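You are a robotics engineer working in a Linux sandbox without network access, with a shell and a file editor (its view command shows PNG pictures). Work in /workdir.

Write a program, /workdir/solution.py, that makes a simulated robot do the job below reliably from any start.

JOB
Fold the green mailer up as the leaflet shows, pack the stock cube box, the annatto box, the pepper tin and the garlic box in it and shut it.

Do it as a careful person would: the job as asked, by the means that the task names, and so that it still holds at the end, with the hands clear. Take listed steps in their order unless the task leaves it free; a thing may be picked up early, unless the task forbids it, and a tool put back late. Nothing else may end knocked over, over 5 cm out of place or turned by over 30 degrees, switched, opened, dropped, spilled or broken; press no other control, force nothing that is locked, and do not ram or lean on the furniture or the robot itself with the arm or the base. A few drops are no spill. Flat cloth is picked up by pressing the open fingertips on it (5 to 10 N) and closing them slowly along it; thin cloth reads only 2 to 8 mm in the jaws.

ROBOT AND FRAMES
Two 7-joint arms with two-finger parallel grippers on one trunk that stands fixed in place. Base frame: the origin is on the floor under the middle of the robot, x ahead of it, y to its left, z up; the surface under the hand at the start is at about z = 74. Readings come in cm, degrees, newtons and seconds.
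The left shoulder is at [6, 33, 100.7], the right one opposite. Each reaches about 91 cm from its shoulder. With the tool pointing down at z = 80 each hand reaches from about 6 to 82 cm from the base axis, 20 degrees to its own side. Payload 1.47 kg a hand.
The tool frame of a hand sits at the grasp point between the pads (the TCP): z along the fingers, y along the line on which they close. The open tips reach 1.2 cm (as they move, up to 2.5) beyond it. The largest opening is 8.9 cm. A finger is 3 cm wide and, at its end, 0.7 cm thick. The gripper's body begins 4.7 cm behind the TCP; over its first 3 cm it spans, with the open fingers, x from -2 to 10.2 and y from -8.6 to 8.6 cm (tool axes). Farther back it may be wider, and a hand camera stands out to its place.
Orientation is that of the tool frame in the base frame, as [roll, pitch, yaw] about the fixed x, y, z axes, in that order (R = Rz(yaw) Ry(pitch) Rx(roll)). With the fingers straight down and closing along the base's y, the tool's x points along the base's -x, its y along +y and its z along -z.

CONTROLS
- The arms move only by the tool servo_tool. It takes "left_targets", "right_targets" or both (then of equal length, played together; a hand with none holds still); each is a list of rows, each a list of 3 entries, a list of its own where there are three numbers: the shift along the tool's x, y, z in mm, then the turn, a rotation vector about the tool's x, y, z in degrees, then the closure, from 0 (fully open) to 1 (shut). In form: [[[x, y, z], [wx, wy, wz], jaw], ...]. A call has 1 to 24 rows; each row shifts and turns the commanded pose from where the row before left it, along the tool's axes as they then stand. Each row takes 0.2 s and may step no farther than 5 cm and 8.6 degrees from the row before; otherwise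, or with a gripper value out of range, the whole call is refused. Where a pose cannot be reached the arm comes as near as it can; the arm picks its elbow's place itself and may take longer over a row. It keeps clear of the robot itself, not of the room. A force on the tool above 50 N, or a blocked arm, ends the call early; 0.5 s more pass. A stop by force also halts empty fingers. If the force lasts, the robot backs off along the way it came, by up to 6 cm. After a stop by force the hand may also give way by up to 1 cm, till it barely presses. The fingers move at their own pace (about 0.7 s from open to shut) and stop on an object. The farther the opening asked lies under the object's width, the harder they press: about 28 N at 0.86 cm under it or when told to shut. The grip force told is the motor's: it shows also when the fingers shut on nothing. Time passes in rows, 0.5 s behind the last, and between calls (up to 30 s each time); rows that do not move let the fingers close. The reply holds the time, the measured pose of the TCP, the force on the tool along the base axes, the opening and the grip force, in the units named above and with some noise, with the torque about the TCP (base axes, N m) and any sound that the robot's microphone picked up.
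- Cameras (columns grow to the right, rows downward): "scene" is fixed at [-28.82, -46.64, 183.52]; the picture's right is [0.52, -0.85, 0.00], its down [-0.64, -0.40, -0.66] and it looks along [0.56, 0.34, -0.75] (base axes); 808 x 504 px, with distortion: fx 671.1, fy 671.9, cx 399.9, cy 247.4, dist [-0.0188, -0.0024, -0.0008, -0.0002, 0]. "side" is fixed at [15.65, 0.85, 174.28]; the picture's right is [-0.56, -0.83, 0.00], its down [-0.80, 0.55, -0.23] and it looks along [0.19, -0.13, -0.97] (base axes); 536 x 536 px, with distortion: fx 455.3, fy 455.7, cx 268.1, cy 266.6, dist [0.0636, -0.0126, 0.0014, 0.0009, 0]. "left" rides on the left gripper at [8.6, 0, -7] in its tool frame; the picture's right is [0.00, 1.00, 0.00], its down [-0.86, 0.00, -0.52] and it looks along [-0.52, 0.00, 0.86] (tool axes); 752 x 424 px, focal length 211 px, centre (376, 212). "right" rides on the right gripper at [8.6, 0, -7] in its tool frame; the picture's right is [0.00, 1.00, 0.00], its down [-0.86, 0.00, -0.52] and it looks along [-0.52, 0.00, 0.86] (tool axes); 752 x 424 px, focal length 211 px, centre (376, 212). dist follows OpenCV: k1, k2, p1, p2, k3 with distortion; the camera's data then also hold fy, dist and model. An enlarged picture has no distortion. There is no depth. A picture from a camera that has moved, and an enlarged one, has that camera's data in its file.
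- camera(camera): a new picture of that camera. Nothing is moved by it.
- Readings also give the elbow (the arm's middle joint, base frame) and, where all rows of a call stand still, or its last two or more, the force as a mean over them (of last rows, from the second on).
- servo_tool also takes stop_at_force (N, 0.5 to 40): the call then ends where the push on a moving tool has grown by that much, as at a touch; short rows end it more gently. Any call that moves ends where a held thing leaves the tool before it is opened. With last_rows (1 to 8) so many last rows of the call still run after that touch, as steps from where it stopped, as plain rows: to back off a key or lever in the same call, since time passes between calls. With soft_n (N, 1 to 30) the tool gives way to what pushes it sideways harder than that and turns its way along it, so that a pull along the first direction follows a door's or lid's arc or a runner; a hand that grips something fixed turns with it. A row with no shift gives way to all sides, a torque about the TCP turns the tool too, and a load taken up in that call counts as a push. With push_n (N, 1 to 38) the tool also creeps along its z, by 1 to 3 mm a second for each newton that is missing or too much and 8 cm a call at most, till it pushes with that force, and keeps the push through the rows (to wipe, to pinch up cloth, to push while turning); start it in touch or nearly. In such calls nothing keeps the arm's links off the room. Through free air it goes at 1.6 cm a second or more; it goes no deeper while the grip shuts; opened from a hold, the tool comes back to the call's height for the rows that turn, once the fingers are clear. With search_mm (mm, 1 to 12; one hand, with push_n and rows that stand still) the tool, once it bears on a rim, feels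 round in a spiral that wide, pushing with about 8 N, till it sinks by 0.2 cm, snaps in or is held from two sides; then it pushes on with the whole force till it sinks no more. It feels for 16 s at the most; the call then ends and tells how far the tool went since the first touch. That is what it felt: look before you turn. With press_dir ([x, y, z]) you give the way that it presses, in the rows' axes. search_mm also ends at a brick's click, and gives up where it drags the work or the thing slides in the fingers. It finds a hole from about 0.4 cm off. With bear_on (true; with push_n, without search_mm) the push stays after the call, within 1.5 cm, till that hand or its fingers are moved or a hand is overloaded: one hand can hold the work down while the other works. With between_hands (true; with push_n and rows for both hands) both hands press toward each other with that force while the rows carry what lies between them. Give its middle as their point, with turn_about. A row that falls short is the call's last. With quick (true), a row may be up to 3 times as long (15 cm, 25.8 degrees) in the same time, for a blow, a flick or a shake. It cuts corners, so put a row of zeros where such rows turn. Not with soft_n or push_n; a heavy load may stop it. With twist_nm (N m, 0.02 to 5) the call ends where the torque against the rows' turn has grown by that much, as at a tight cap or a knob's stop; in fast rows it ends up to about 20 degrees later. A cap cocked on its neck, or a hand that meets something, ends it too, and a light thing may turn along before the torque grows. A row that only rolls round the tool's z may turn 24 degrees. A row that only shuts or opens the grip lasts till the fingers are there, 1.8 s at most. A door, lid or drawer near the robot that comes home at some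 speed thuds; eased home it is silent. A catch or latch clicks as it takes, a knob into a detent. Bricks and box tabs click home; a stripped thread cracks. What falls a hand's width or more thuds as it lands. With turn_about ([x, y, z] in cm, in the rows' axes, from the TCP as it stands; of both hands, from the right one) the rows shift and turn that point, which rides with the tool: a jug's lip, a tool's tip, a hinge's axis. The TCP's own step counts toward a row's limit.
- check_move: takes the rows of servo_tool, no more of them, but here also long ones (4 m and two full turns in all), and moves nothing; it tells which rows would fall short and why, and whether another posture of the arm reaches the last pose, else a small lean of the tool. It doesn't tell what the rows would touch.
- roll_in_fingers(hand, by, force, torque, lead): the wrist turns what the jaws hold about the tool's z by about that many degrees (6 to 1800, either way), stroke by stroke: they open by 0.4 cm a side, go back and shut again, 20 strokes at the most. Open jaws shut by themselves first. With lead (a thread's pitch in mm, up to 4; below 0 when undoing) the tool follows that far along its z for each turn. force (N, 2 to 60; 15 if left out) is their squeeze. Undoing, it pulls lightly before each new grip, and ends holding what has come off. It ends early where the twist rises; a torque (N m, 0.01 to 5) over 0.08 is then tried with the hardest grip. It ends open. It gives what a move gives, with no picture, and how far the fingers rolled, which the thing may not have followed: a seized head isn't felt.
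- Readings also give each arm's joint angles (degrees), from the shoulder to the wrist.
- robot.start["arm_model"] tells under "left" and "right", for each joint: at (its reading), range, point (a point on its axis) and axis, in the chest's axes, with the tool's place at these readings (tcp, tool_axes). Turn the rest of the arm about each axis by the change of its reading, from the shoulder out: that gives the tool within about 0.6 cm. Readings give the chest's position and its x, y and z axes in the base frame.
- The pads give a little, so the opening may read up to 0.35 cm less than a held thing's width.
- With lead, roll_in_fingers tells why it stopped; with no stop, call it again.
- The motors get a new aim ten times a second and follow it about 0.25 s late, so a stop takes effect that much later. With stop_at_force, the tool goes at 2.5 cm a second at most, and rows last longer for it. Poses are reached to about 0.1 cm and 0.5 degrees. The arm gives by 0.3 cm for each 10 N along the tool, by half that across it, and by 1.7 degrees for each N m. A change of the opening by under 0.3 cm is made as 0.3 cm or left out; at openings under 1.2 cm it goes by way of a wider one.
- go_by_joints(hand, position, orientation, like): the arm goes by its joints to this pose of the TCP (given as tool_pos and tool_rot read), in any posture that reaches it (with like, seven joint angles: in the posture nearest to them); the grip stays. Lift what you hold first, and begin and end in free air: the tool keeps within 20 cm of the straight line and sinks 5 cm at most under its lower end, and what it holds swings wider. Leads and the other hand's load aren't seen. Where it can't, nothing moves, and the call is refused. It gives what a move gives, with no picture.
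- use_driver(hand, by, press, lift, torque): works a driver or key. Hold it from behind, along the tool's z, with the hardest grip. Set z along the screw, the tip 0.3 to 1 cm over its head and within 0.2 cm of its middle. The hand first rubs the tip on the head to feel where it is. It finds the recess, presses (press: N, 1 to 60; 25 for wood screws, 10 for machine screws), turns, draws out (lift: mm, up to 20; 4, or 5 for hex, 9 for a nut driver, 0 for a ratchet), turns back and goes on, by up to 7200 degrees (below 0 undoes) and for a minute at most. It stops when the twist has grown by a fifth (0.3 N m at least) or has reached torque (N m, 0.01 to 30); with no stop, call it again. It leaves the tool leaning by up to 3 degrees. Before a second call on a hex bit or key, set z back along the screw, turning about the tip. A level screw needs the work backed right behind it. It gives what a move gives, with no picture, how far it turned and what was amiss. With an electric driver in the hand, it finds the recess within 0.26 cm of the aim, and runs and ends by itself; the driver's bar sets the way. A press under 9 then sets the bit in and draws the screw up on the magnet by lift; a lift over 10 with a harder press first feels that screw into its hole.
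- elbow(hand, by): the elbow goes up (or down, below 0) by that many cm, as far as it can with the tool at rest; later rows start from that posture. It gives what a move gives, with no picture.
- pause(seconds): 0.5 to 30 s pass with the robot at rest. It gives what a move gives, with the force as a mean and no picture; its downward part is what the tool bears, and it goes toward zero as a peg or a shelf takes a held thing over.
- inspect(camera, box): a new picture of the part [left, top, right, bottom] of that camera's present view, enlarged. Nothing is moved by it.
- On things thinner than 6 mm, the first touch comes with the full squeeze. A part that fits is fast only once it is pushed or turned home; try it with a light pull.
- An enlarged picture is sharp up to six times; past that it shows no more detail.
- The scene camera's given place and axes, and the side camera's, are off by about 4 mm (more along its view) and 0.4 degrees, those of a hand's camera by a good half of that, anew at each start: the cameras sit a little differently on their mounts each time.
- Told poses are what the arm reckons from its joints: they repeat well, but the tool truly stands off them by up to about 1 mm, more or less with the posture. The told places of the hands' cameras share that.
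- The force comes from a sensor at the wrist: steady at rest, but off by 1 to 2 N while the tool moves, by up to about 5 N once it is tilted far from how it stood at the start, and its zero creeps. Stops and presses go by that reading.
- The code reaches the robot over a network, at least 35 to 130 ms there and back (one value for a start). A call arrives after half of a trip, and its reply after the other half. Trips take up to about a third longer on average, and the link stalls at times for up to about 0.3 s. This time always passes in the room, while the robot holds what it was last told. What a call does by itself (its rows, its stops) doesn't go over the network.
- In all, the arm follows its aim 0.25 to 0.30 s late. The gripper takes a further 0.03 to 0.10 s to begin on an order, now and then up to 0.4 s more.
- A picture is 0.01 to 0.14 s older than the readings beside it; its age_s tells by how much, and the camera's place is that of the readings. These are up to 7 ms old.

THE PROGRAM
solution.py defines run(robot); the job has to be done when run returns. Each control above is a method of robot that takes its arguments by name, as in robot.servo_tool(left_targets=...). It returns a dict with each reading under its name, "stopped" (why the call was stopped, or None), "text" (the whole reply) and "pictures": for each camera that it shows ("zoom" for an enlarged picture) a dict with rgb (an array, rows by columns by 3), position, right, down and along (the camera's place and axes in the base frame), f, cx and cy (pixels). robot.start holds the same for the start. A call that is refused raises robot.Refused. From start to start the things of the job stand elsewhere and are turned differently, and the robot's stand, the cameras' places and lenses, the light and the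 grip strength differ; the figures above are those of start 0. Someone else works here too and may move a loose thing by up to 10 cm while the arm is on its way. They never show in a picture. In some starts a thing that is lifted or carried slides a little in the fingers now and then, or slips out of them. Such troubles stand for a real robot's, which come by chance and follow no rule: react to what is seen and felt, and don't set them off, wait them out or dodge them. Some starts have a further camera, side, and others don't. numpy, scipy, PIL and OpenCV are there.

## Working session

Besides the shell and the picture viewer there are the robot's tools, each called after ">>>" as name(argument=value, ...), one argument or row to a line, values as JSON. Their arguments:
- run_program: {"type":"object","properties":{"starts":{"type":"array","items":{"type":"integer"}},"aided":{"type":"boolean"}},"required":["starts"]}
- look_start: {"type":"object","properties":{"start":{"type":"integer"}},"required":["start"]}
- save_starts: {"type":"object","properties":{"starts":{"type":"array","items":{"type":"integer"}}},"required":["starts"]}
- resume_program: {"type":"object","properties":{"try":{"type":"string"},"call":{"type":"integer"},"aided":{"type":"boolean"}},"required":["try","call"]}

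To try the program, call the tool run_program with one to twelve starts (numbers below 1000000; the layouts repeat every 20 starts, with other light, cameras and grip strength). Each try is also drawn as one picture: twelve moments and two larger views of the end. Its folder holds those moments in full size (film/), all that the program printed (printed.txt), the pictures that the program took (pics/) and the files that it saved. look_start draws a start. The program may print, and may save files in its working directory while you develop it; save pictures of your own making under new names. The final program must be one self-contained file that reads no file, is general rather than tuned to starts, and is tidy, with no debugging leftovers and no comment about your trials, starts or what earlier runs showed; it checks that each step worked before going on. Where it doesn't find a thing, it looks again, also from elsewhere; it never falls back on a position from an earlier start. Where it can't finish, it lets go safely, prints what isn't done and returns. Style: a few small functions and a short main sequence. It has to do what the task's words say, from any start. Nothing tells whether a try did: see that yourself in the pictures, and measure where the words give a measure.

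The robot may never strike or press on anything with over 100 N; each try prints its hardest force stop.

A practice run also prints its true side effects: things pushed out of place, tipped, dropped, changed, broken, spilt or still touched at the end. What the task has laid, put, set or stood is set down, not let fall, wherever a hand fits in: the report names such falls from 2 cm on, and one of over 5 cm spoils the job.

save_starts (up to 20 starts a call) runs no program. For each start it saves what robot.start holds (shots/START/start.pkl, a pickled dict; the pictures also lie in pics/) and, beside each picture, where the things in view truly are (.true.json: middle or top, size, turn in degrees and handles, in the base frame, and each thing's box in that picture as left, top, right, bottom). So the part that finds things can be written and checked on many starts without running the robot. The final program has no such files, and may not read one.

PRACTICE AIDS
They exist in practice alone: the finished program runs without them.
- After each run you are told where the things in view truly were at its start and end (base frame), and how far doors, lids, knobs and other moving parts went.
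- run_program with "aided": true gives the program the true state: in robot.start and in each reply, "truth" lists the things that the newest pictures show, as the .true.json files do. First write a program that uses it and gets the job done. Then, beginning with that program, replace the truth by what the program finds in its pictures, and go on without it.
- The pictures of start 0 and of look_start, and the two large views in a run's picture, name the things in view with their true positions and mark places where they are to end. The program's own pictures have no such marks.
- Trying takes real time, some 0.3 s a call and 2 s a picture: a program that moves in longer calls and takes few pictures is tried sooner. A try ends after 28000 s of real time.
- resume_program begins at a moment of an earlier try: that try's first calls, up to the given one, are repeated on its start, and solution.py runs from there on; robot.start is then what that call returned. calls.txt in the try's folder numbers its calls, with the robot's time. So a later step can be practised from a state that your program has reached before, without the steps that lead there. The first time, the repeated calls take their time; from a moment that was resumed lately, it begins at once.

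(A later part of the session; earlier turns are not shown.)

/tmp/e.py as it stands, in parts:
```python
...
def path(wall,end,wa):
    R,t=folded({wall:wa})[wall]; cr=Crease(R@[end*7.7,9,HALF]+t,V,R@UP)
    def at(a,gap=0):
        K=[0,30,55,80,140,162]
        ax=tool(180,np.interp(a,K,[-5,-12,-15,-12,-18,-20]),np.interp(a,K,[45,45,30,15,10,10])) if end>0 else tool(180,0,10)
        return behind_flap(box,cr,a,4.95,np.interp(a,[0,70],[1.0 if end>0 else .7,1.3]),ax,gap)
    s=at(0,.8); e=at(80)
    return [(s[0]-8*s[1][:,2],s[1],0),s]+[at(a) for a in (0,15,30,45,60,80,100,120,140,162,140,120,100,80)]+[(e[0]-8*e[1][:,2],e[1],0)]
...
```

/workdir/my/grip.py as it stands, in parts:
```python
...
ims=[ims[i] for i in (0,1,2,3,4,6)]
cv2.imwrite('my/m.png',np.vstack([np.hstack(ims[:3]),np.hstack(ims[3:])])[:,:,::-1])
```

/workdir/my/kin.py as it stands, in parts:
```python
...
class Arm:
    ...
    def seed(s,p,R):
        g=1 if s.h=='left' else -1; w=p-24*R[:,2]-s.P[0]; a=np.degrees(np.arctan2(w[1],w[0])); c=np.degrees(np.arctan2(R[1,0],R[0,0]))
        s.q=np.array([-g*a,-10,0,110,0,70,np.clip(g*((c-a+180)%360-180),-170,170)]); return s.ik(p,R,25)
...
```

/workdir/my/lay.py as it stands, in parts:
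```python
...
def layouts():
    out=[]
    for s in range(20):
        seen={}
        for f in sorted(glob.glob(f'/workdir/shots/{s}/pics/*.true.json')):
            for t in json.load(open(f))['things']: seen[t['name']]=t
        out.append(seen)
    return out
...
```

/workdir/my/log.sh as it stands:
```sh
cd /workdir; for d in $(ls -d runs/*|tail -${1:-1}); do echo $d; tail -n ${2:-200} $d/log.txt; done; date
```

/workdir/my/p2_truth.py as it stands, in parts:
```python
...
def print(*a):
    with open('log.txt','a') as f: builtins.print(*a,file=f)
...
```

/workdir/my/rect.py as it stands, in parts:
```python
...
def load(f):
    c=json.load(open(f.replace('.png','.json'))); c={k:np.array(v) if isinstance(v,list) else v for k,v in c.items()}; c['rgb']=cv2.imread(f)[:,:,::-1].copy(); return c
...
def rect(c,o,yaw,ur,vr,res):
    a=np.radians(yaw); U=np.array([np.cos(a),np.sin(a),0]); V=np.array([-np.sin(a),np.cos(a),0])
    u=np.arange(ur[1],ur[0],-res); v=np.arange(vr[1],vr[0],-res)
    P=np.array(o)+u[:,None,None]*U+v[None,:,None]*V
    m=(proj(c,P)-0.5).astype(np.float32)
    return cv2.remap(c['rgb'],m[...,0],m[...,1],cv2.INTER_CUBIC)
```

>>> resume_program(
  try="054_start0",
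  call=394,
  aided=true,
)

```text
start 0: the program ran to its end; ended at 873 s after 48 calls; force stops 0; side effects: none; picture: runs/055_start0/film.png
truly, at the start (base frame, cm): green mailer middle [34.1, 6.5, 74.1], turned -96.0 degrees; stock cube box middle [48.9, -22.3, 75.8], turned 162.0 degrees; green mailer inside top [34.5, 6.5, 74.3], turned -96.0 degrees; annatto box middle [47.1, -29.1, 75.8], turned 155.0 degrees; pepper tin middle [43.8, -35.3, 75.8], turned 161.0 degrees; garlic box middle [42.0, -42.1, 75.8], turned 157.0 degrees; green mailer right lid wing middle [49.4, -5.4, 74.1], turned to 0.0 degrees (shut 90.0, open 0.0); green mailer right back ear middle [41.0, -5.6, 74.1], turned to 0.0 degrees (shut 90.0, open 0.0); green mailer lid middle [50.4, 4.8, 74.1], turned to -0.0 degrees (shut 90.0, open 0.0); green mailer back wall middle [42.4, 5.7, 74.1], turned to -0.0 degrees (shut 90.0, open 0.0); seasoning board middle [45.2, -32.9, 75.6], turned 159.0 degrees; green mailer tuck flap middle [58.2, 4.0, 74.1], turned to -0.0 degrees (shut 90.0, open 0.0); green mailer right outer wall middle [32.8, -5.6, 74.1], turned to -0.0 degrees (shut 90.0, open 0.0); green mailer right wall top middle [32.5, -8.9, 74.1], turned to 0.0 degrees (shut 90.0, open 0.0); green mailer left lid wing middle [51.6, 15.1, 74.1], turned to 0.0 degrees (shut 90.0, open 0.0); green mailer right inner wall middle [32.2, -12.0, 74.1], turned to 0.0 degrees (shut 90.0, open 0.0)
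truly, at the end (base frame, cm): green mailer middle [32.9, 7.0, 74.1], turned -97.0 degrees; stock cube box middle [33.6, 9.9, 75.1], turned -7.0 degrees; green mailer inside top [33.3, 6.9, 74.3], turned -97.0 degrees; annatto box middle [33.7, 9.8, 76.8], turned -7.0 degrees; pepper tin middle [32.9, 3.9, 76.7], turned -7.0 degrees; garlic box middle [32.6, 3.9, 75.1], turned -7.0 degrees; green mailer right wall top middle [31.8, -2.0, 80.0], turned to 86.0 degrees (shut 90.0, open 0.0); green mailer left wall top middle [33.9, 15.9, 80.0], turned to 87.8 degrees (shut 90.0, open 0.0); green mailer right lid wing middle [31.9, -1.0, 77.9], turned to 94.9 degrees (shut 90.0, open 0.0); green mailer left lid wing middle [33.8, 14.9, 77.9], turned to 95.2 degrees (shut 90.0, open 0.0); green mailer left outer wall middle [34.0, 16.3, 77.1], turned to 89.5 degrees (shut 90.0, open 0.0); green mailer right outer wall middle [31.8, -2.3, 77.1], turned to 89.5 degrees (shut 90.0, open 0.0); green mailer right inner wall middle [31.9, -1.6, 77.1], turned to 93.3 degrees (shut 90.0, open 0.0); green mailer left inner wall middle [33.9, 15.5, 77.1], turned to 91.5 degrees (shut 90.0, open 0.0); green mailer lid middle [32.9, 7.0, 80.0], turned to 88.5 degrees (shut 90.0, open 0.0); green mailer tuck flap middle [27.8, 7.6, 77.4], turned to 91.1 degrees (shut 90.0, open 0.0)
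truly, parts that move: green mailer right lid wing turns from 90 (shut) to 0 (open) degrees: 0 at the start, 0 to 95 on the way, 94.9 at the end; green mailer right back ear turns from 90 (shut) to 0 (open) degrees: 0 at the start, 0 to 0 on the way, 0 at the end; green mailer lid turns from 90 (shut) to 0 (open) degrees: -0 at the start, -1.4 to 88.5 on the way, 88.5 at the end; green mailer back wall turns from 90 (shut) to 0 (open) degrees: -0 at the start, -0 to 91.3 on the way, 91.3 at the end; green mailer tuck flap turns from 90 (shut) to 0 (open) degrees: -0 at the start, -0 to 113.1 on the way, 91.1 at the end; green mailer right outer wall turns from 90 (shut) to 0 (open) degrees: -0 at the start, -0 to 89.5 on the way, 89.5 at the end; green mailer right wall top turns from 90 (shut) to 0 (open) degrees: 0 at the start, 0 to 86.1 on the way, 86 at the end; green mailer left lid wing turns from 90 (shut) to 0 (open) degrees: 0 at the start, 0 to 95.4 on the way, 95.2 at the end
```

```bash
cd /workdir && sh my/log.sh
```

```text
runs/055_start0
backed t780 back=91 lid=57 Lw=95 Rw=95 Lt=88 Rt=86 Li=91 Ri=93 Lo=90 Ro=90 Fl[ 3.2  0.3 14.8] M [0.  0.  0.1] 0 
0 t790 Fl[ 3.   0.4 14.8] M [0.  0.  0.1] 0 
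2 t793 lid=70 front=90 Fl[ 2.6  0.3 14.7] M [0.  0.  0.1] 0 
4 t796 tuck=2 lid=86 Fl[ 2.5  0.3 14.3] Fr[-0.2  0.1  0.9] M [0.  0.  0.1] 0 
6 t798 tuck=33 Fl[ 2.5  0.1 14.3] Fr[-0.1  0.5  7.1] M [-0.1 -0.   0.1] 0 
8 t801 tuck=52 front=91 Fl[ 2.7  0.1 14. ] Fr[-4.1  0.5  0.6] M [-0.1 -0.   0.1] 0 
0 t803 tuck=61 lid=77 Fl[ 3.9  0.2 14.5] Fr[-4.7  0.4 -0.2] M [-0.1 -0.   0.1] 0 
1 t804 tuck=79 lid=69 Fl[ 4.  -0.  14.3] Fr[-3.7  0.4 -0.1] M [-0.1 -0.   0.1] 0 
2 t806 tuck=98 lid=61 Fl[ 4.4  0.1 14.8] Fr[-2.7  0.5  0.2] M [-0.1 -0.   0.1] 0 
0 t816 tuck=83 lid=57 Fl[ 3.9  0.2 15. ] Fr[-2.1 -0.8  0.2] M [-0.1 -0.   0.1] 0 
1 t818 tuck=68 lid=55 Fl[ 4.3  0.1 15.1] Fr[-1.7  0.7  0. ] M [-0.1 -0.   0.1] 0 
2 t820 tuck=58 lid=58 Fl[ 3.7  0.3 14.9] M [-0.1 -0.   0.1] 0 
N 420
0 t825 Fl[ 3.7  0.3 15. ] M [0.  0.  0.1] 0 
1 t827 tuck=61 lid=66 Fl[ 3.3  0.2 14.8] Fr[-0.5  0.4  0.8] M [0.  0.  0.1] 0 
2 t829 tuck=78 Fl[ 3.2  0.2 14.8] Fr[-2.  -0.   0.6] M [0.  0.  0.1] 0 
3 t830 tuck=93 lid=61 Fl[ 3.6  0.2 15.1] Fr[-3.4 -0.5  0.6] M [0.  0.  0.1] 0 
4 t832 tuck=113 lid=59 Fl[ 3.7  0.3 15. ] Fr[-3.8  0.3  0.9] M [0.  0.  0.1] 0 
5 t834 tuck=109 lid=69 Fl[ 3.3  0.1 14.7] Fr[-2.5  0.1  0.6] M [0.  0.  0.1] 0 
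6 t836 tuck=104 front=90 Fl[ 3.2  0.2 14.7] M [0.  0.  0.1] 0 
0 t840 Fl[ 3.   0.1 14.8] M [0.  0.  0.1] 0 
1 t843 Fl[ 3.   0.1 14.7] M [0.  0.  0.1] 0 
2 t845 tuck=100 lid=78 Fl[ 2.9  0.2 14.8] Fr[0.5 0.1 0.8] M [0.  0.  0.1] 0 
3 t847 lid=88 tuck=91 Fl[ 2.7 -0.1 14.3] Fr[ 0.  -0.1  1.5] M [0.  0.  0.1] 0 
held t860 Fl[ 2.7  0.  14.2] Fr[-0.5  0.   1. ] M [0.  0.  0.1] 0 
free t862 Fl[ 2.5  0.2 14.2] M [0.  0.  0.1] 0 
  STOP 435 in row 1 (left hand): the held thing left the tool; the commanded p
LOOK 442 t872 [32.9  7. ] -7 back=92 lid=88 tuck=91 Lo=90 Lt=88 Li=92 Lw=95 Ro=90 Rt=86 Ri=93 Rw=95
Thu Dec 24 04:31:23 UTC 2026
```

```bash
cd /workdir; cp my/p3_fold.py my/p3_fold_055.py; cat my/lay.py; cat my/kin.py; python - <<'P'
import sys,pickle; sys.path.insert(0,'my')
import numpy as np
from lay import layouts
Ls=layouts()
print(Ls[0].keys())
for n in range(20):
    L=Ls[n]; m=L['green mailer']; a=np.radians(m['yaw']+90); R=np.array([[np.cos(a),-np.sin(a)],[np.sin(a),np.cos(a)]]); c=np.array(m['centre'][:2])
    f=lambda p:(R.T@(np.array(p[:2])-c)).round().astype(int)
    b=L.get('seasoning board'); lf=[v for k,v in L.items() if 'leaf' in k]
    print(n,c.round(),round((m['yaw']+270)%360-180),'L',f([6,33]),'R',f([6,-33]),'board',f(b['centre']) if b else None,round((b['yaw']-m['yaw'])%180-90) if b else None,'leaf',[(f(l['centre']),round((l['yaw']-m['yaw']+90)%180-90)) for l in lf])
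print(lf,b)
P
```

```text
import json,glob,numpy as np
def layouts():
    out=[]
    for s in range(20):
        seen={}
        for f in sorted(glob.glob(f'/workdir/shots/{s}/pics/*.true.json')):
            for t in json.load(open(f))['things']: seen[t['name']]=t
        out.append(seen)
    return out
if __name__=='__main__':
    for s,L in enumerate(layouts()):
        m=L['green mailer']; c=np.array(m['centre'][:2]); a=np.radians(m['yaw']+90); Y=np.array([[np.cos(a),-np.sin(a)],[np.sin(a),np.cos(a)]])
        loc=lambda p:(Y.T@(np.array(p[:2])-c)).round().astype(int)
        print(s,c,m['yaw']+90,'dL %.0f dR %.0f'%(np.linalg.norm(c-[6,33]),np.linalg.norm(c-[6,-33])),'stock',loc(L['stock cube box']['centre']) if 'stock cube box' in L else None,'garlic',loc(L['garlic box']['centre']) if 'garlic box' in L else None,[ (n[:7],loc(t['centre']),t.get('yaw',0)-m['yaw']) for n,t in L.items() if 'leaf' in n and 'centre' in t])
import numpy as np, pickle
from scipy.spatial.transform import Rotation as Rot
D=pickle.load(open('/workdir/shots/3/start.pkl','rb'))['arm_model']
def rodr(a,t):
    K=np.array([[0,-a[2],a[1]],[a[2],0,-a[0]],[-a[1],a[0],0]]); return np.eye(3)+np.sin(t)*K+(1-np.cos(t))*K@K
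class Arm:
    def __init__(s,h):
        m=D[h]; s.h=h; s.at=np.array(m['at']); s.rng=np.array(m['range']); s.P=np.array(m['point'])+[0,0,100.7]; s.A=np.array(m['axis']); s.A/=np.linalg.norm(s.A,axis=1)[:,None]
        s.tcp=np.array(m['tcp'])+[0,0,100.7]; s.R=Rot.from_matrix(np.array(m['tool_axes']).T).as_matrix(); s.q=s.at.copy()
    def fk(s,q):
        R=np.eye(3); t=np.zeros(3); P=[];A=[]
        for p,a,d in zip(s.P,s.A,np.radians(q-s.at)):
            P.append(R@p+t); A.append(R@a); Q=rodr(a,d); t=t+R@(p-Q@p); R=R@Q
        return R@s.tcp+t,R@s.R,np.array(P),np.array(A)
    def ik(s,p,R,it=8):
        q=s.q.copy()
        for i in range(it):
            x,Q,P,A=s.fk(q); E=R@Q.T; w=np.array([E[2,1]-E[1,2],E[0,2]-E[2,0],E[1,0]-E[0,1]])/2
            e=np.r_[(p-x)/30,w]; J=np.r_[np.cross(A,x-P).T/30,A.T]
            g=np.zeros(7); g[2]=-q[2]*.05
            g+=(np.maximum(s.rng[:,0]+15-q,0)-np.maximum(q-s.rng[:,1]+15,0))*.8
            for rep in range(2):
                Ji=J.T@np.linalg.inv(J@J.T+1e-4*np.eye(6)); n=(np.eye(7)-Ji@J)@g
                d=np.degrees(Ji@e)+(n*min(1,4/max(abs(n).max(),1e-6)) if i<it-3 and not rep else 0)
                sat=(q+d>s.rng[:,1])|(q+d<s.rng[:,0])
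                if not sat.any(): break
                J[:,sat]=0
            q=np.clip(q+d*min(1,20/max(abs(d).max(),1e-6)),s.rng[:,0],s.rng[:,1])
        s.q=q; x,Q,s.pts,s.ax=s.fk(q)
        return np.linalg.norm(p-x)+np.linalg.norm(Rot.from_matrix(R@Q.T).as_rotvec())*20
    def track(s,p,R):
        q=s.q.copy(); steps=0
        for i in range(10):
            x,Q,P,A=s.fk(q); E=R@Q.T; w=np.array([E[2,1]-E[1,2],E[0,2]-E[2,0],E[1,0]-E[0,1]])/2
            e=np.r_[(p-x)/100,w]; J=np.r_[np.cross(A,x-P).T/100,A.T]
            if abs(e).max()<5e-4:
                g=np.maximum(s.rng[:,0]+8-q,0)-np.maximum(q-s.rng[:,1]+8,0); n=np.linalg.svd(J)[2][-1]
                if steps==2 or abs(n@g)<1e-3: break
                q=q+6*np.sign(n@g)*n; steps+=1; continue
            d=np.degrees(J.T@np.linalg.solve(J@J.T+2e-5*np.eye(6),e)); sat=(q+d>s.rng[:,1])|(q+d<s.rng[:,0])
            if sat.any(): J[:,sat]=0; d=np.degrees(J.T@np.linalg.solve(J@J.T+2e-5*np.eye(6),e))
            q=np.clip(q+d*min(1,15/max(abs(d).max(),1e-6)),s.rng[:,0],s.rng[:,1])
        s.q=q; x,Q,s.pts,s.ax=s.fk(q)
        return np.linalg.norm(p-x)+np.linalg.norm(Rot.from_matrix(R@Q.T).as_rotvec())*20
    def seed(s,p,R):
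        g=1 if s.h=='left' else -1; w=p-24*R[:,2]-s.P[0]; a=np.degrees(np.arctan2(w[1],w[0])); c=np.degrees(np.arctan2(R[1,0],R[0,0]))
        s.q=np.array([-g*a,-10,0,110,0,70,np.clip(g*((c-a+180)%360-180),-170,170)]); return s.ik(p,R,25)
    def spheres(s):
        P=s.pts; out=[]
        def cap(a,b,r): out.extend([np.r_[a+(b-a)*t,r] for t in np.linspace(0,1,int(np.linalg.norm(b-a)/3)+2)])
        cap(P[0]-[0,0,26],P[0],6.5); cap(P[0],P[2],5.5); n=len(out); cap(P[3],P[4],5); cap(P[4]-3*s.ax[5],P[4]+3*s.ax[5],4.5); cap(P[4],P[6]+9*s.ax[6],4.5); cap(P[6]+9*s.ax[6],P[6],4.5)
        return np.array(out),n
def box(x,y,z,d=.9):
    g=[np.linspace(a,b,int(abs(b-a)/d)+2) for a,b in(x,y,z)]; G=np.stack(np.meshgrid(*g,indexing='ij'),-1)
    m=np.ones(G.shape[:3],bool); m[1:-1,1:-1,1:-1]=0; return G[m]
BODY=np.r_[box((-2.4,2.4),(-5.15,5.15),(-9,-4.7)),box((-3.5,3.5),(-4.6,4.6),(-15,-9)),box((-5.7,-3.4),(-2,2),(-12,-8.2)),box((7.5,10.8),(-1.2,1.2),(-10,-6.6)),[[3.5+4*t,y,-14+5*t] for t in np.linspace(0,1,7) for y in(-1,1)]]
def gripper(j):
    "fingers, rest"
    w=4.44*(1-j); r=np.interp(j,[0,.1,.2,.35,.5,.7,.85,1],[1.22,1.57,1.85,2.16,2.38,2.53,2.54,2.47])
    ky,kz=np.interp(j,[0,.5,1],[8.7,7.2,5.15]),np.interp(j,[0,.5,1],[-7,-5,-3.7])
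    f=np.r_[box((-1.55,1.55),(w,w+.68),(r-4.07,r),.5),box((-.8,.8),(w+.68,w+1.3),(r-4.07,r-.92),.5)]
    k=np.array([[x,y,z] for (a,b,xx) in(((w+1.6,r-4.57),(w+3.2,r-5.77),1.5),((w+3.2,r-5.77),(ky,kz),.6)) for t in np.linspace(0,1,4) for y,z in[np.array(a)*(1-t)+np.array(b)*t] for x in(-xx,xx)])
    return np.r_[f,f*[1,-1,1]],np.r_[k,k*[1,-1,1],BODY]
def clearance(arms,poses):
    from scipy.spatial import cKDTree
    from scipy.spatial.distance import cdist
    G={h:np.concatenate(gripper(j))@R.T+p for h,(p,R,j) in poses.items()}; S={h:arms[h].spheres() for h in arms}; o={}
    o['hands']=cKDTree(G['left']).query(G['right'][::2])[0].min()
    a,b=S['left'][0],S['right'][0]; o['arms']=(cdist(a[:,:3],b[:,:3])-a[:,3:]-b[:,3]).min()
    for h,k in(('left','right'),('right','left')):
        o[h[0]+'hand-arm']=(cdist(S[k][0][:,:3],G[h])-S[k][0][:,3:]).min(); own=S[h][0][:S[h][1]]
        o[h[0]+'hand-own']=(cdist(own[:,:3],G[h])-own[:,3:]).min()
    return o
dict_keys(['green mailer', 'stock cube box', 'green mailer inside', 'annatto box', 'pepper tin', 'garlic box', 'green mailer right lid wing', 'green mailer right back ear', 'green mailer lid', 'green mailer back wall', 'seasoning board', 'green mailer tuck flap', 'green mailer right outer wall', 'green mailer right wall top', 'green mailer left lid wing', 'green mailer right inner wall'])
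0 [34.  6.] -6 L [-31  23] R [-24 -42] board [ 15 -38] -15 leaf []
1 [32. 16.] 10 L [-22  22] R [-34 -43] board [ 11 -35] -88 leaf []
2 [34. 19.] -23 L [-31   2] R [ -6 -59] board [ 24 -31] -90 leaf []
3 [37. 24.] -10 L [-32   3] R [-20 -62] board None None leaf []
4 [33.  3.] 10 L [-22  34] R [-33 -31] board None None leaf []
5 [33. 15.] -3 L [-28  17] R [-25 -49] board None None leaf []
6 [35. 16.] 16 L [-23  25] R [-41 -39] board [ -4 -43] 31 leaf []
7 [35. 21.] -8 L [-30   8] R [-21 -57] board [ 27 -29] -9 leaf []
8 [29. 11.] 7 L [-20  24] R [-28 -41] board [  4 -44] -23 leaf [(array([ 45, -10]), -16)]
9 [40. 23.] -19 L [-36  -1] R [-14 -64] board None None leaf []
10 [42. 17.] 17 L [-30  26] R [-49 -37] board None None leaf []
11 [45. 22.] -21 L [-40  -4] R [-17 -65] board [ 15 -40] -60 leaf []
12 [33.  5.] -8 L [-31  24] R [-22 -41] board [ 24 -23] -85 leaf []
13 [40. 17.] 33 L [-20  32] R [-56 -24] board [-12 -33] 42 leaf []
14 [31. 28.] 3 L [-25   6] R [-28 -60] board [ 16 -34] -86 leaf []
15 [37. 14.] -12 L [-35  12] R [-21 -52] board [ 23 -23] -81 leaf []
16 [32. 22.] -1 L [-26  11] R [-25 -55] board [  4 -39] -6 leaf []
17 [32. -2.] 33 L [-3 44] R [-39 -12] board [ -8 -31] 27 leaf []
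18 [43. 26.] 12 L [-35  14] R [-49 -50] board [  8 -46] 80 leaf []
19 [50. 25.] -13 L [-45  -2] R [-30 -66] board [ 18 -38] -58 leaf []
[] {'name': 'seasoning board', 'centre': [59.2, -16.8, 75.6], 'size': [12.0, 30.0, 3.2], 'yaw': -71.0, 'tilt': 0, 'foot_top_z': [74.0, 77.2], 'box': [258, 131, 394, 230]}
```

```bash
cd /workdir && cat my/rect.py my/mont.py; ls shots/*/pics/*side.png | wc -l; ls shots/1/pics; cat shots/1/pics/*scene.json | head -c 900; python - <<'P'
import pickle
s=pickle.load(open('/workdir/shots/1/start.pkl','rb'))
print([k for k in s]); print({k:{a:(b.shape if hasattr(b,'shape') and b.ndim>1 else b) for a,b in v.items()} for k,v in s['pictures'].items()})
P
```

```text
import json,numpy as np,cv2
def load(f):
    c=json.load(open(f.replace('.png','.json'))); c={k:np.array(v) if isinstance(v,list) else v for k,v in c.items()}; c['rgb']=cv2.imread(f)[:,:,::-1].copy(); return c
def proj(c,P):
    d=P-c['position']; z=d@c['along']
    return np.stack([c['f']*(d@c['right'])/z+c['cx'], c.get('fy',c['f'])*(d@c['down'])/z+c['cy']],-1)
def rect(c,o,yaw,ur,vr,res):
    a=np.radians(yaw); U=np.array([np.cos(a),np.sin(a),0]); V=np.array([-np.sin(a),np.cos(a),0])
    u=np.arange(ur[1],ur[0],-res); v=np.arange(vr[1],vr[0],-res)
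    P=np.array(o)+u[:,None,None]*U+v[None,:,None]*V
    m=(proj(c,P)-0.5).astype(np.float32)
    return cv2.remap(c['rgb'],m[...,0],m[...,1],cv2.INTER_CUBIC)
import sys
from PIL import Image, ImageDraw
def mont(out, files, cols=2, w=None):
    ims=[Image.open(f).convert('RGB') for f in files]
    if w: ims=[i.resize((w,int(i.height*w/i.width)),Image.LANCZOS) for i in ims]
    W=max(i.width for i in ims);H=max(i.height for i in ims)
    rows=(len(ims)+cols-1)//cols
    M=Image.new('RGB',(W*cols,H*rows))
    for k,(i,f) in enumerate(zip(ims,files)):
        ImageDraw.Draw(i).text((3,3),'/'.join(f.split('/')[-3::2]),fill=(255,255,0))
        M.paste(i,(W*(k%cols),H*(k//cols)))
    M.save(out)
if __name__=='__main__':
    mont(sys.argv[1],sys.argv[4:],int(sys.argv[2]),int(sys.argv[3]) or None)
20
000_left.json
000_left.png
000_left.true.json
000_right.json
000_right.png
000_right.true.json
000_scene.json
000_scene.png
000_scene.true.json
000_side.json
000_side.png
000_side.true.json
{"position": [26.9, 77.52, 141.62], "right": [-0.9833, -0.182, 0.0], "down": [-0.1172, 0.6333, -0.7649], "along": [0.1392, -0.7522, -0.6441], "f": 536.9, "cx": 399.9, "cy": 247.4, "fy": 537.6, "dist": [-0.0188, -0.0024, -0.0008, -0.0002, 0], "model": "radial", "age_s": 0.117}['stopped', 'text', 'time', 'left_tool_pos', 'left_tool_rot', 'left_contact_force', 'left_wrist_torque', 'left_gripper_width', 'left_grasp_force', 'left_joint angles', 'left_elbow', 'right_tool_pos', 'right_tool_rot', 'right_contact_force', 'right_wrist_torque', 'right_gripper_width', 'right_grasp_force', 'right_joint angles', 'right_elbow', 'chest position', 'chest axes', 'pictures', 'arm_model']
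{'scene': {'position': array([ 26.9 ,  77.52, 141.62]), 'right': array([-0.9833, -0.182 ,  0.    ]), 'down': array([-0.1172,  0.6333, -0.7649]), 'along': array([ 0.1392, -0.7522, -0.6441]), 'f': 536.9, 'cx': 399.9, 'cy': 247.4, 'fy': 537.6, 'dist': array([-0.0188, -0.0024, -0.0008, -0.0002,  0.    ]), 'model': 'radial', 'age_s': 0.117, 'rgb': (504, 808, 3)}, 'right': {'position': array([ 38.74, -24.67, 108.85]), 'right': array([ 0.0021,  1.    , -0.0013]), 'down': array([ 0.8552, -0.0011,  0.5183]), 'along': array([ 0.5183, -0.0022, -0.8552]), 'f': 210.9, 'cx': 376.0, 'cy': 212.0, 'age_s': 0.127, 'rgb': (424, 752, 3)}, 'left': {'position': array([ 35.83,  13.25, 105.39]), 'right': array([ 1.e-04,  1.e+00, -5.e-04]), 'down': array([8.558e-01, 2.000e-04, 5.174e-01]), 'along': array([ 5.174e-01, -4.000e-04, -8.558e-01]), 'f': 210.9, 'cx': 376.0, 'cy': 212.0, 'age_s': 0.109, 'rgb': (424, 752, 3)}, 'side': {'position': array([ 22.16, -14.49, 175.27]), 'right': array([ 0.8206, -0.5716,  0.    ]), 'down': array([-0.5437, -0.7806, -0.3083]), 'along': array([ 0.1762,  0.253 , -0.9513]), 'f': 504.0, 'cx': 268.1, 'cy': 266.6, 'fy': 504.3, 'dist': array([ 0.0636, -0.0126,  0.0014,  0.0009,  0.    ]), 'model': 'radial', 'age_s': 0.128, 'rgb': (536, 536, 3)}}
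```

```bash
cd /workdir && cat > my/t.py <<'P'
import sys; sys.path.insert(0,'my')
from rect import *; from lay import layouts
Ls=layouts(); T=[]
for n in range(20):
    m=Ls[n]['green mailer']; best=None
    ims=[rect(load(f'shots/{n}/pics/000_{c}.png'),[*m['centre'][:2],74],m['yaw']+90,(-30,50),(-60,40),.32) for c in('scene','side')]
    sc=[((i.min(2)>185)|(i.max(2)<3)).mean() for i in ims]; im=ims[int(np.argmin(sc))].copy()
    a=np.radians(m['yaw']+90); R=np.array([[np.cos(a),-np.sin(a)],[np.sin(a),np.cos(a)]])
    for u in range(-20,50,10):
        for v in range(-50,40,10): cv2.circle(im,(int((40-v)/.32),int((50-u)/.32)),2 if u==v==0 else 1,(255,0,0),-1)
    cv2.putText(im,str(n),(3,15),0,.6,(255,255,0),2); T.append(im)
cv2.imwrite('my/m.png',np.vstack([np.hstack(T[k:k+5]) for k in range(0,20,5)])[:,:,::-1])
P
python my/t.py
```

```text
(no output)
```

View /workdir/my/m.png

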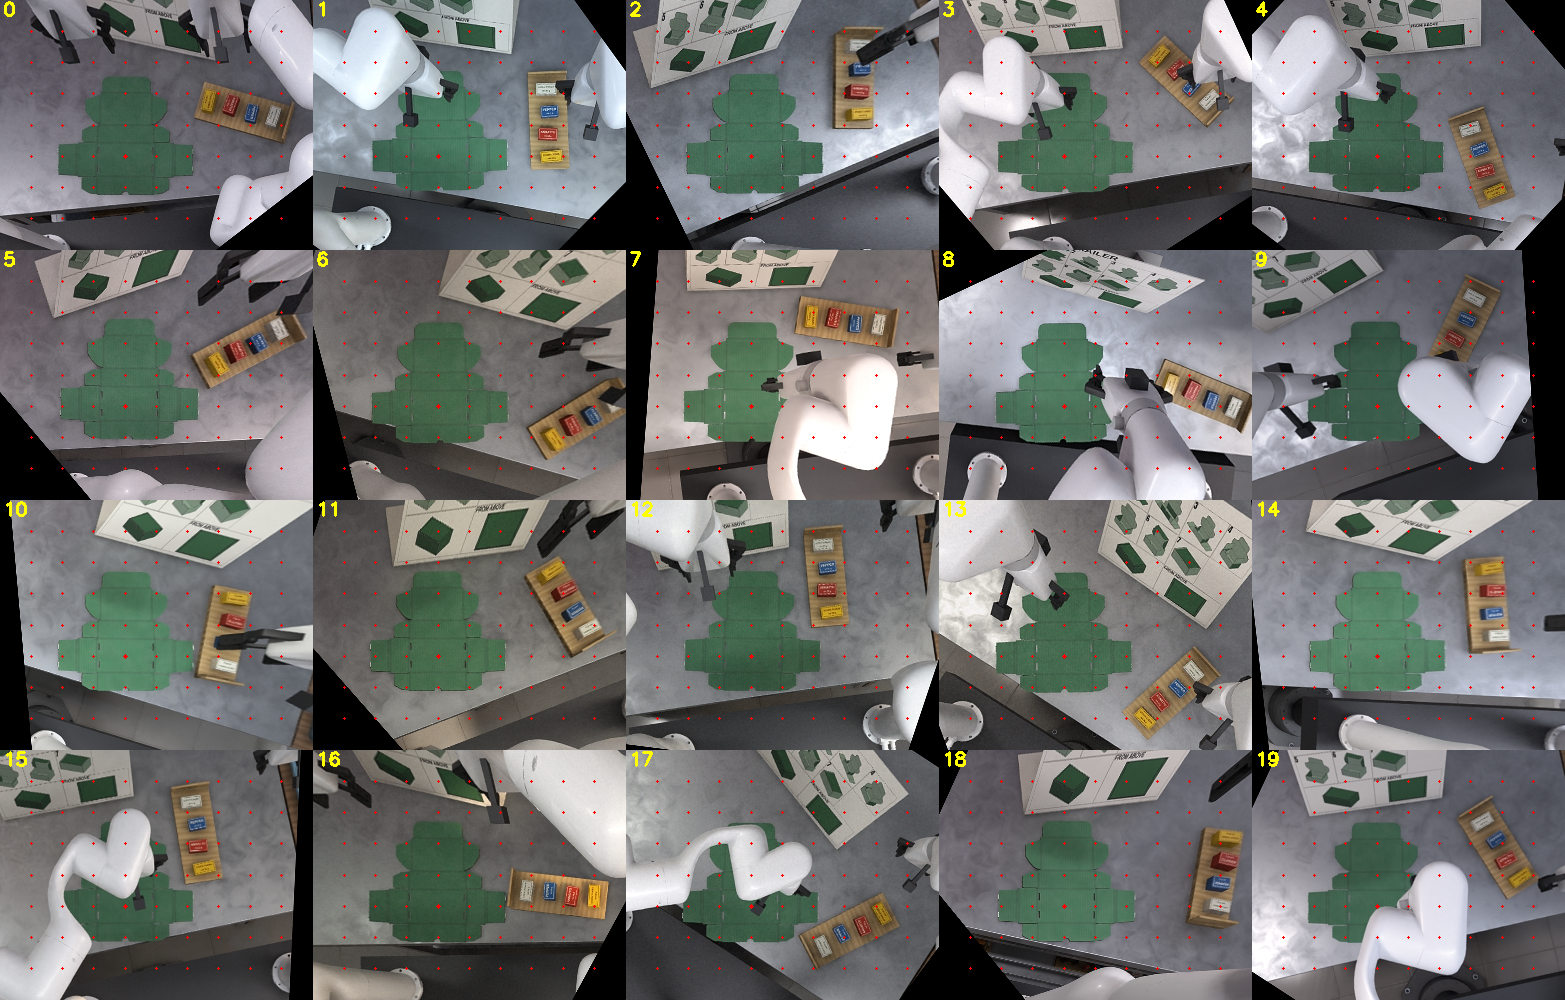

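```bash
cd /workdir && ls runs/04[5-9]*/pics/*.png runs/05[05]*/pics/*.png | tr '\n' ' '; python - <<'P'
import sys; sys.path.insert(0,'/workdir/my')
from lay import layouts
import pickle
print([L['green mailer']['foot_top_z'] for L in layouts()])
print([pickle.load(open(f'/workdir/shots/{n}/start.pkl','rb'))['chest position'] for n in (0,5,11)])
P
```

```text
runs/045_start0/pics/114_left.png runs/045_start0/pics/115_left.png runs/045_start0/pics/116_right.png runs/045_start0/pics/122_right.png runs/045_start0/pics/123_left.png runs/045_start0/pics/157_right.png runs/045_start0/pics/181_left.png runs/046_start0/pics/115_left.png runs/046_start0/pics/116_left.png runs/046_start0/pics/117_right.png runs/046_start0/pics/122_right.png runs/046_start0/pics/123_left.png runs/046_start0/pics/156_right.png runs/046_start0/pics/180_left.png runs/047_start0/pics/101_left.png runs/047_start0/pics/102_right.png runs/048_start0/pics/205_left.png runs/048_start0/pics/206_right.png runs/048_start0/pics/230_right.png runs/048_start0/pics/231_left.png runs/048_start0/pics/236_right.png runs/048_start0/pics/266_right.png runs/048_start0/pics/267_left.png runs/049_start0/pics/206_left.png runs/049_start0/pics/207_right.png runs/049_start0/pics/237_right.png runs/049_start0/pics/273_right.png runs/049_start0/pics/274_left.png runs/050_start0/pics/275_left.png runs/050_start0/pics/276_left.png runs/050_start0/pics/277_right.png runs/050_start0/pics/311_right.png runs/050_start0/pics/312_left.png runs/055_start0/pics/452_left.png runs/055_start0/pics/453_left.png runs/055_start0/pics/454_right.png runs/055_start0/pics/502_right.png runs/055_start0/pics/503_left.png [[74.0, 74.3], [74.0, 74.3], [74.0, 74.3], [74.0, 74.3], [74.0, 74.3], [74.0, 74.3], [74.0, 74.3], [74.0, 74.3], [74.0, 74.3],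 [74.0, 74.3], [74.0, 74.3], [74.0, 74.3], [74.0, 74.3], [74.0, 74.3], [74.0, 74.3], [74.0, 74.3], [74.0, 74.3], [74.0, 74.3], [74.0, 74.3], [74.0, 74.3]]
[[0.0, -0.0, 100.7], [-0.0, 0.01, 100.7], [-0.0, -0.0, 100.7]]
```

```bash
cd /workdir && python my/mont.py my/m.png 2 0 runs/046_start0/pics/122_right.png runs/046_start0/pics/156_right.png runs/046_start0/pics/180_left.png runs/051_start0/pics/369_left.png
```

```text
(no output)
```

View /workdir/my/m.png

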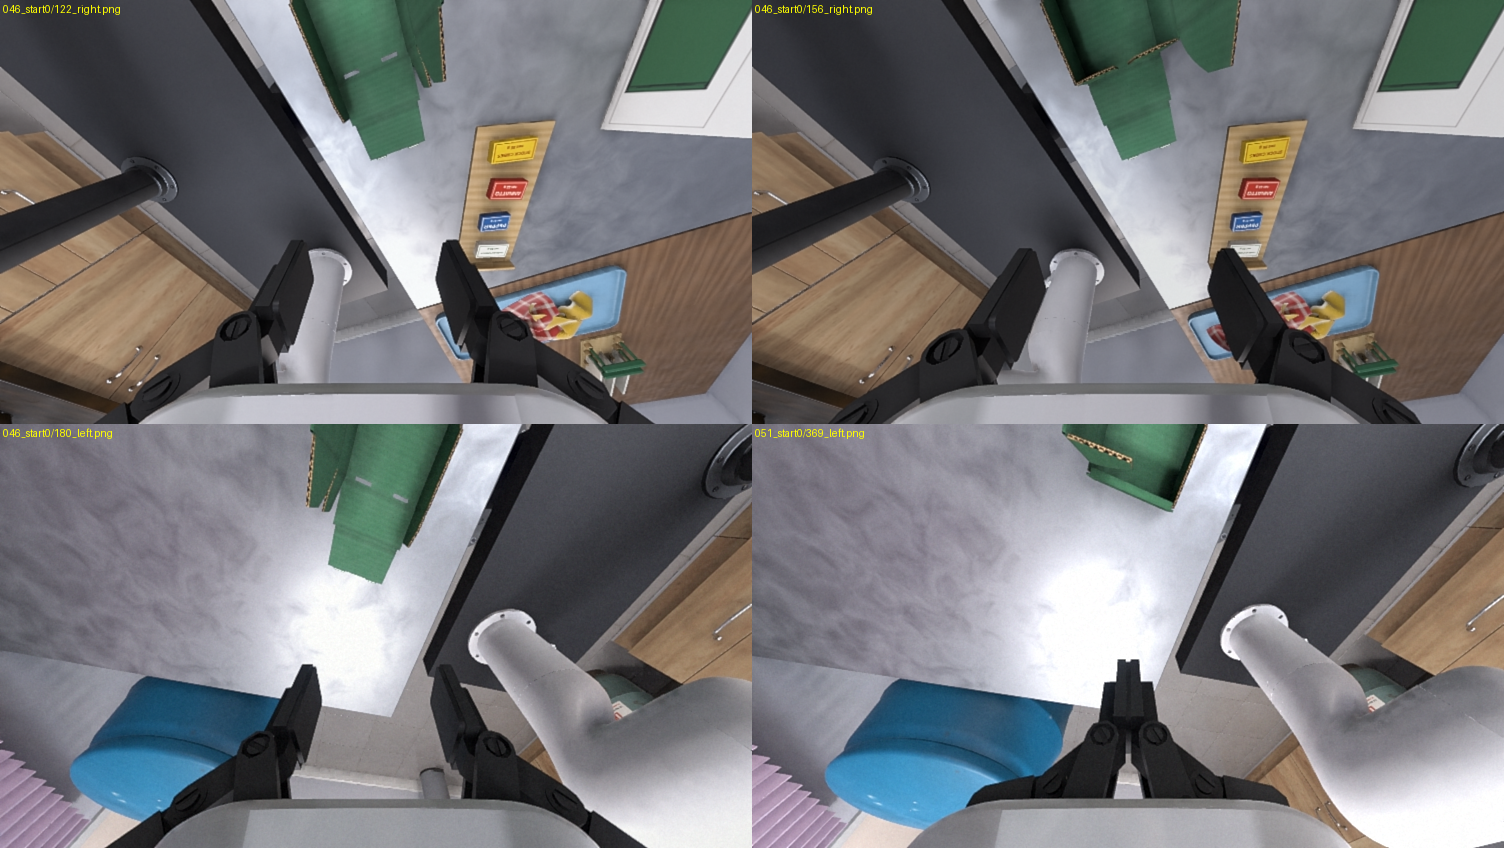

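```bash
cd /workdir && python - <<'P'
import sys; sys.path.insert(0,'my')
import numpy as np
from lay import layouts
from kin import *
for n,L in enumerate(layouts()):
    o=[]
    for k in('stock cube box','annatto box','pepper tin','garlic box'):
        if k in L:
            t=L[k]; d=np.array(t['centre'][:2])-[6,-33]; b=np.degrees(np.arctan2(d[1],d[0]))
            o.append(f"{np.linalg.norm(d):.0f}/{(t['yaw']-b+90)%180-90:.0f}")
    print(n,*o,[L[k]['size'] for k in('stock cube box','garlic box') if k in L] if n<3 else '')
a=Arm('right')
for z in (78,82,103):
  print(z,[r for r in range(18,84,1) if a.seed(np.array([6+r,-33,z]),np.diag([1.,-1,-1]))<.1][::1][0],[r for r in range(18,84) if a.seed(np.array([6+r,-33,z]),np.diag([1.,-1,-1]))<.1][-1])
P
```

```text
0 44/-32 41/-30 38/-16 37/-9 [[6.6, 3.4, 1.7], [6.2, 3.4, 1.6]]
1 34/82 41/75 48/84 55/80 [[6.6, 3.4, 1.7], [6.2, 3.4, 1.6]]
2 34/37 38/38 43/52 49/52 [[6.6, 3.4, 1.7], [6.2, 3.4, 1.6]]
3 61/-72 54/-76 47/-68 41/-68 
4 23/-50 29/-67 35/-65 42/-74 
5 43/-2 44/0 44/15 47/19 
6 32/25 35/28 39/44 45/46 
7 63/-45 59/-46 54/-35 51/-32 
8 37/-31 34/-28 31/-11 32/-2 
9 50/12 52/13 54/26 58/28 
10 67/78 60/70 54/73 47/67 
11 51/86 44/79 38/83 31/78 
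12 38/73 45/68 52/77 59/74 
13 36/48 42/47 47/59 54/58 
14 62/71 55/62 49/64 42/57 
15 43/62 49/58 55/68 62/66 
16 28/-13 30/-34 35/-37 39/-50 
17 47/68 40/58 35/58 29/47 
18 68/81 61/73 55/77 48/72 
19 44/-84 51/88 58/-86 65/89 
78 19 72
82 18 72
103 18 66
```

```bash
cd /workdir && python - <<'P'
from PIL import Image
a=Image.open('runs/046_start0/pics/156_right.png').crop((280,0,500,170)).resize((880,680),Image.BICUBIC)
import glob
b=Image.open('runs/051_start0/pics/346_left.png').resize((752,424))
M=Image.new('RGB',(1640,680)); M.paste(a,(0,0)); M.paste(b,(885,0))
c=Image.open('runs/055_start0/pics/452_left.png').crop((300,0,490,64)).resize((752,254),Image.BICUBIC); M.paste(c,(885,426))
M.save('my/m.png')
P
```

```text
(no output)
```

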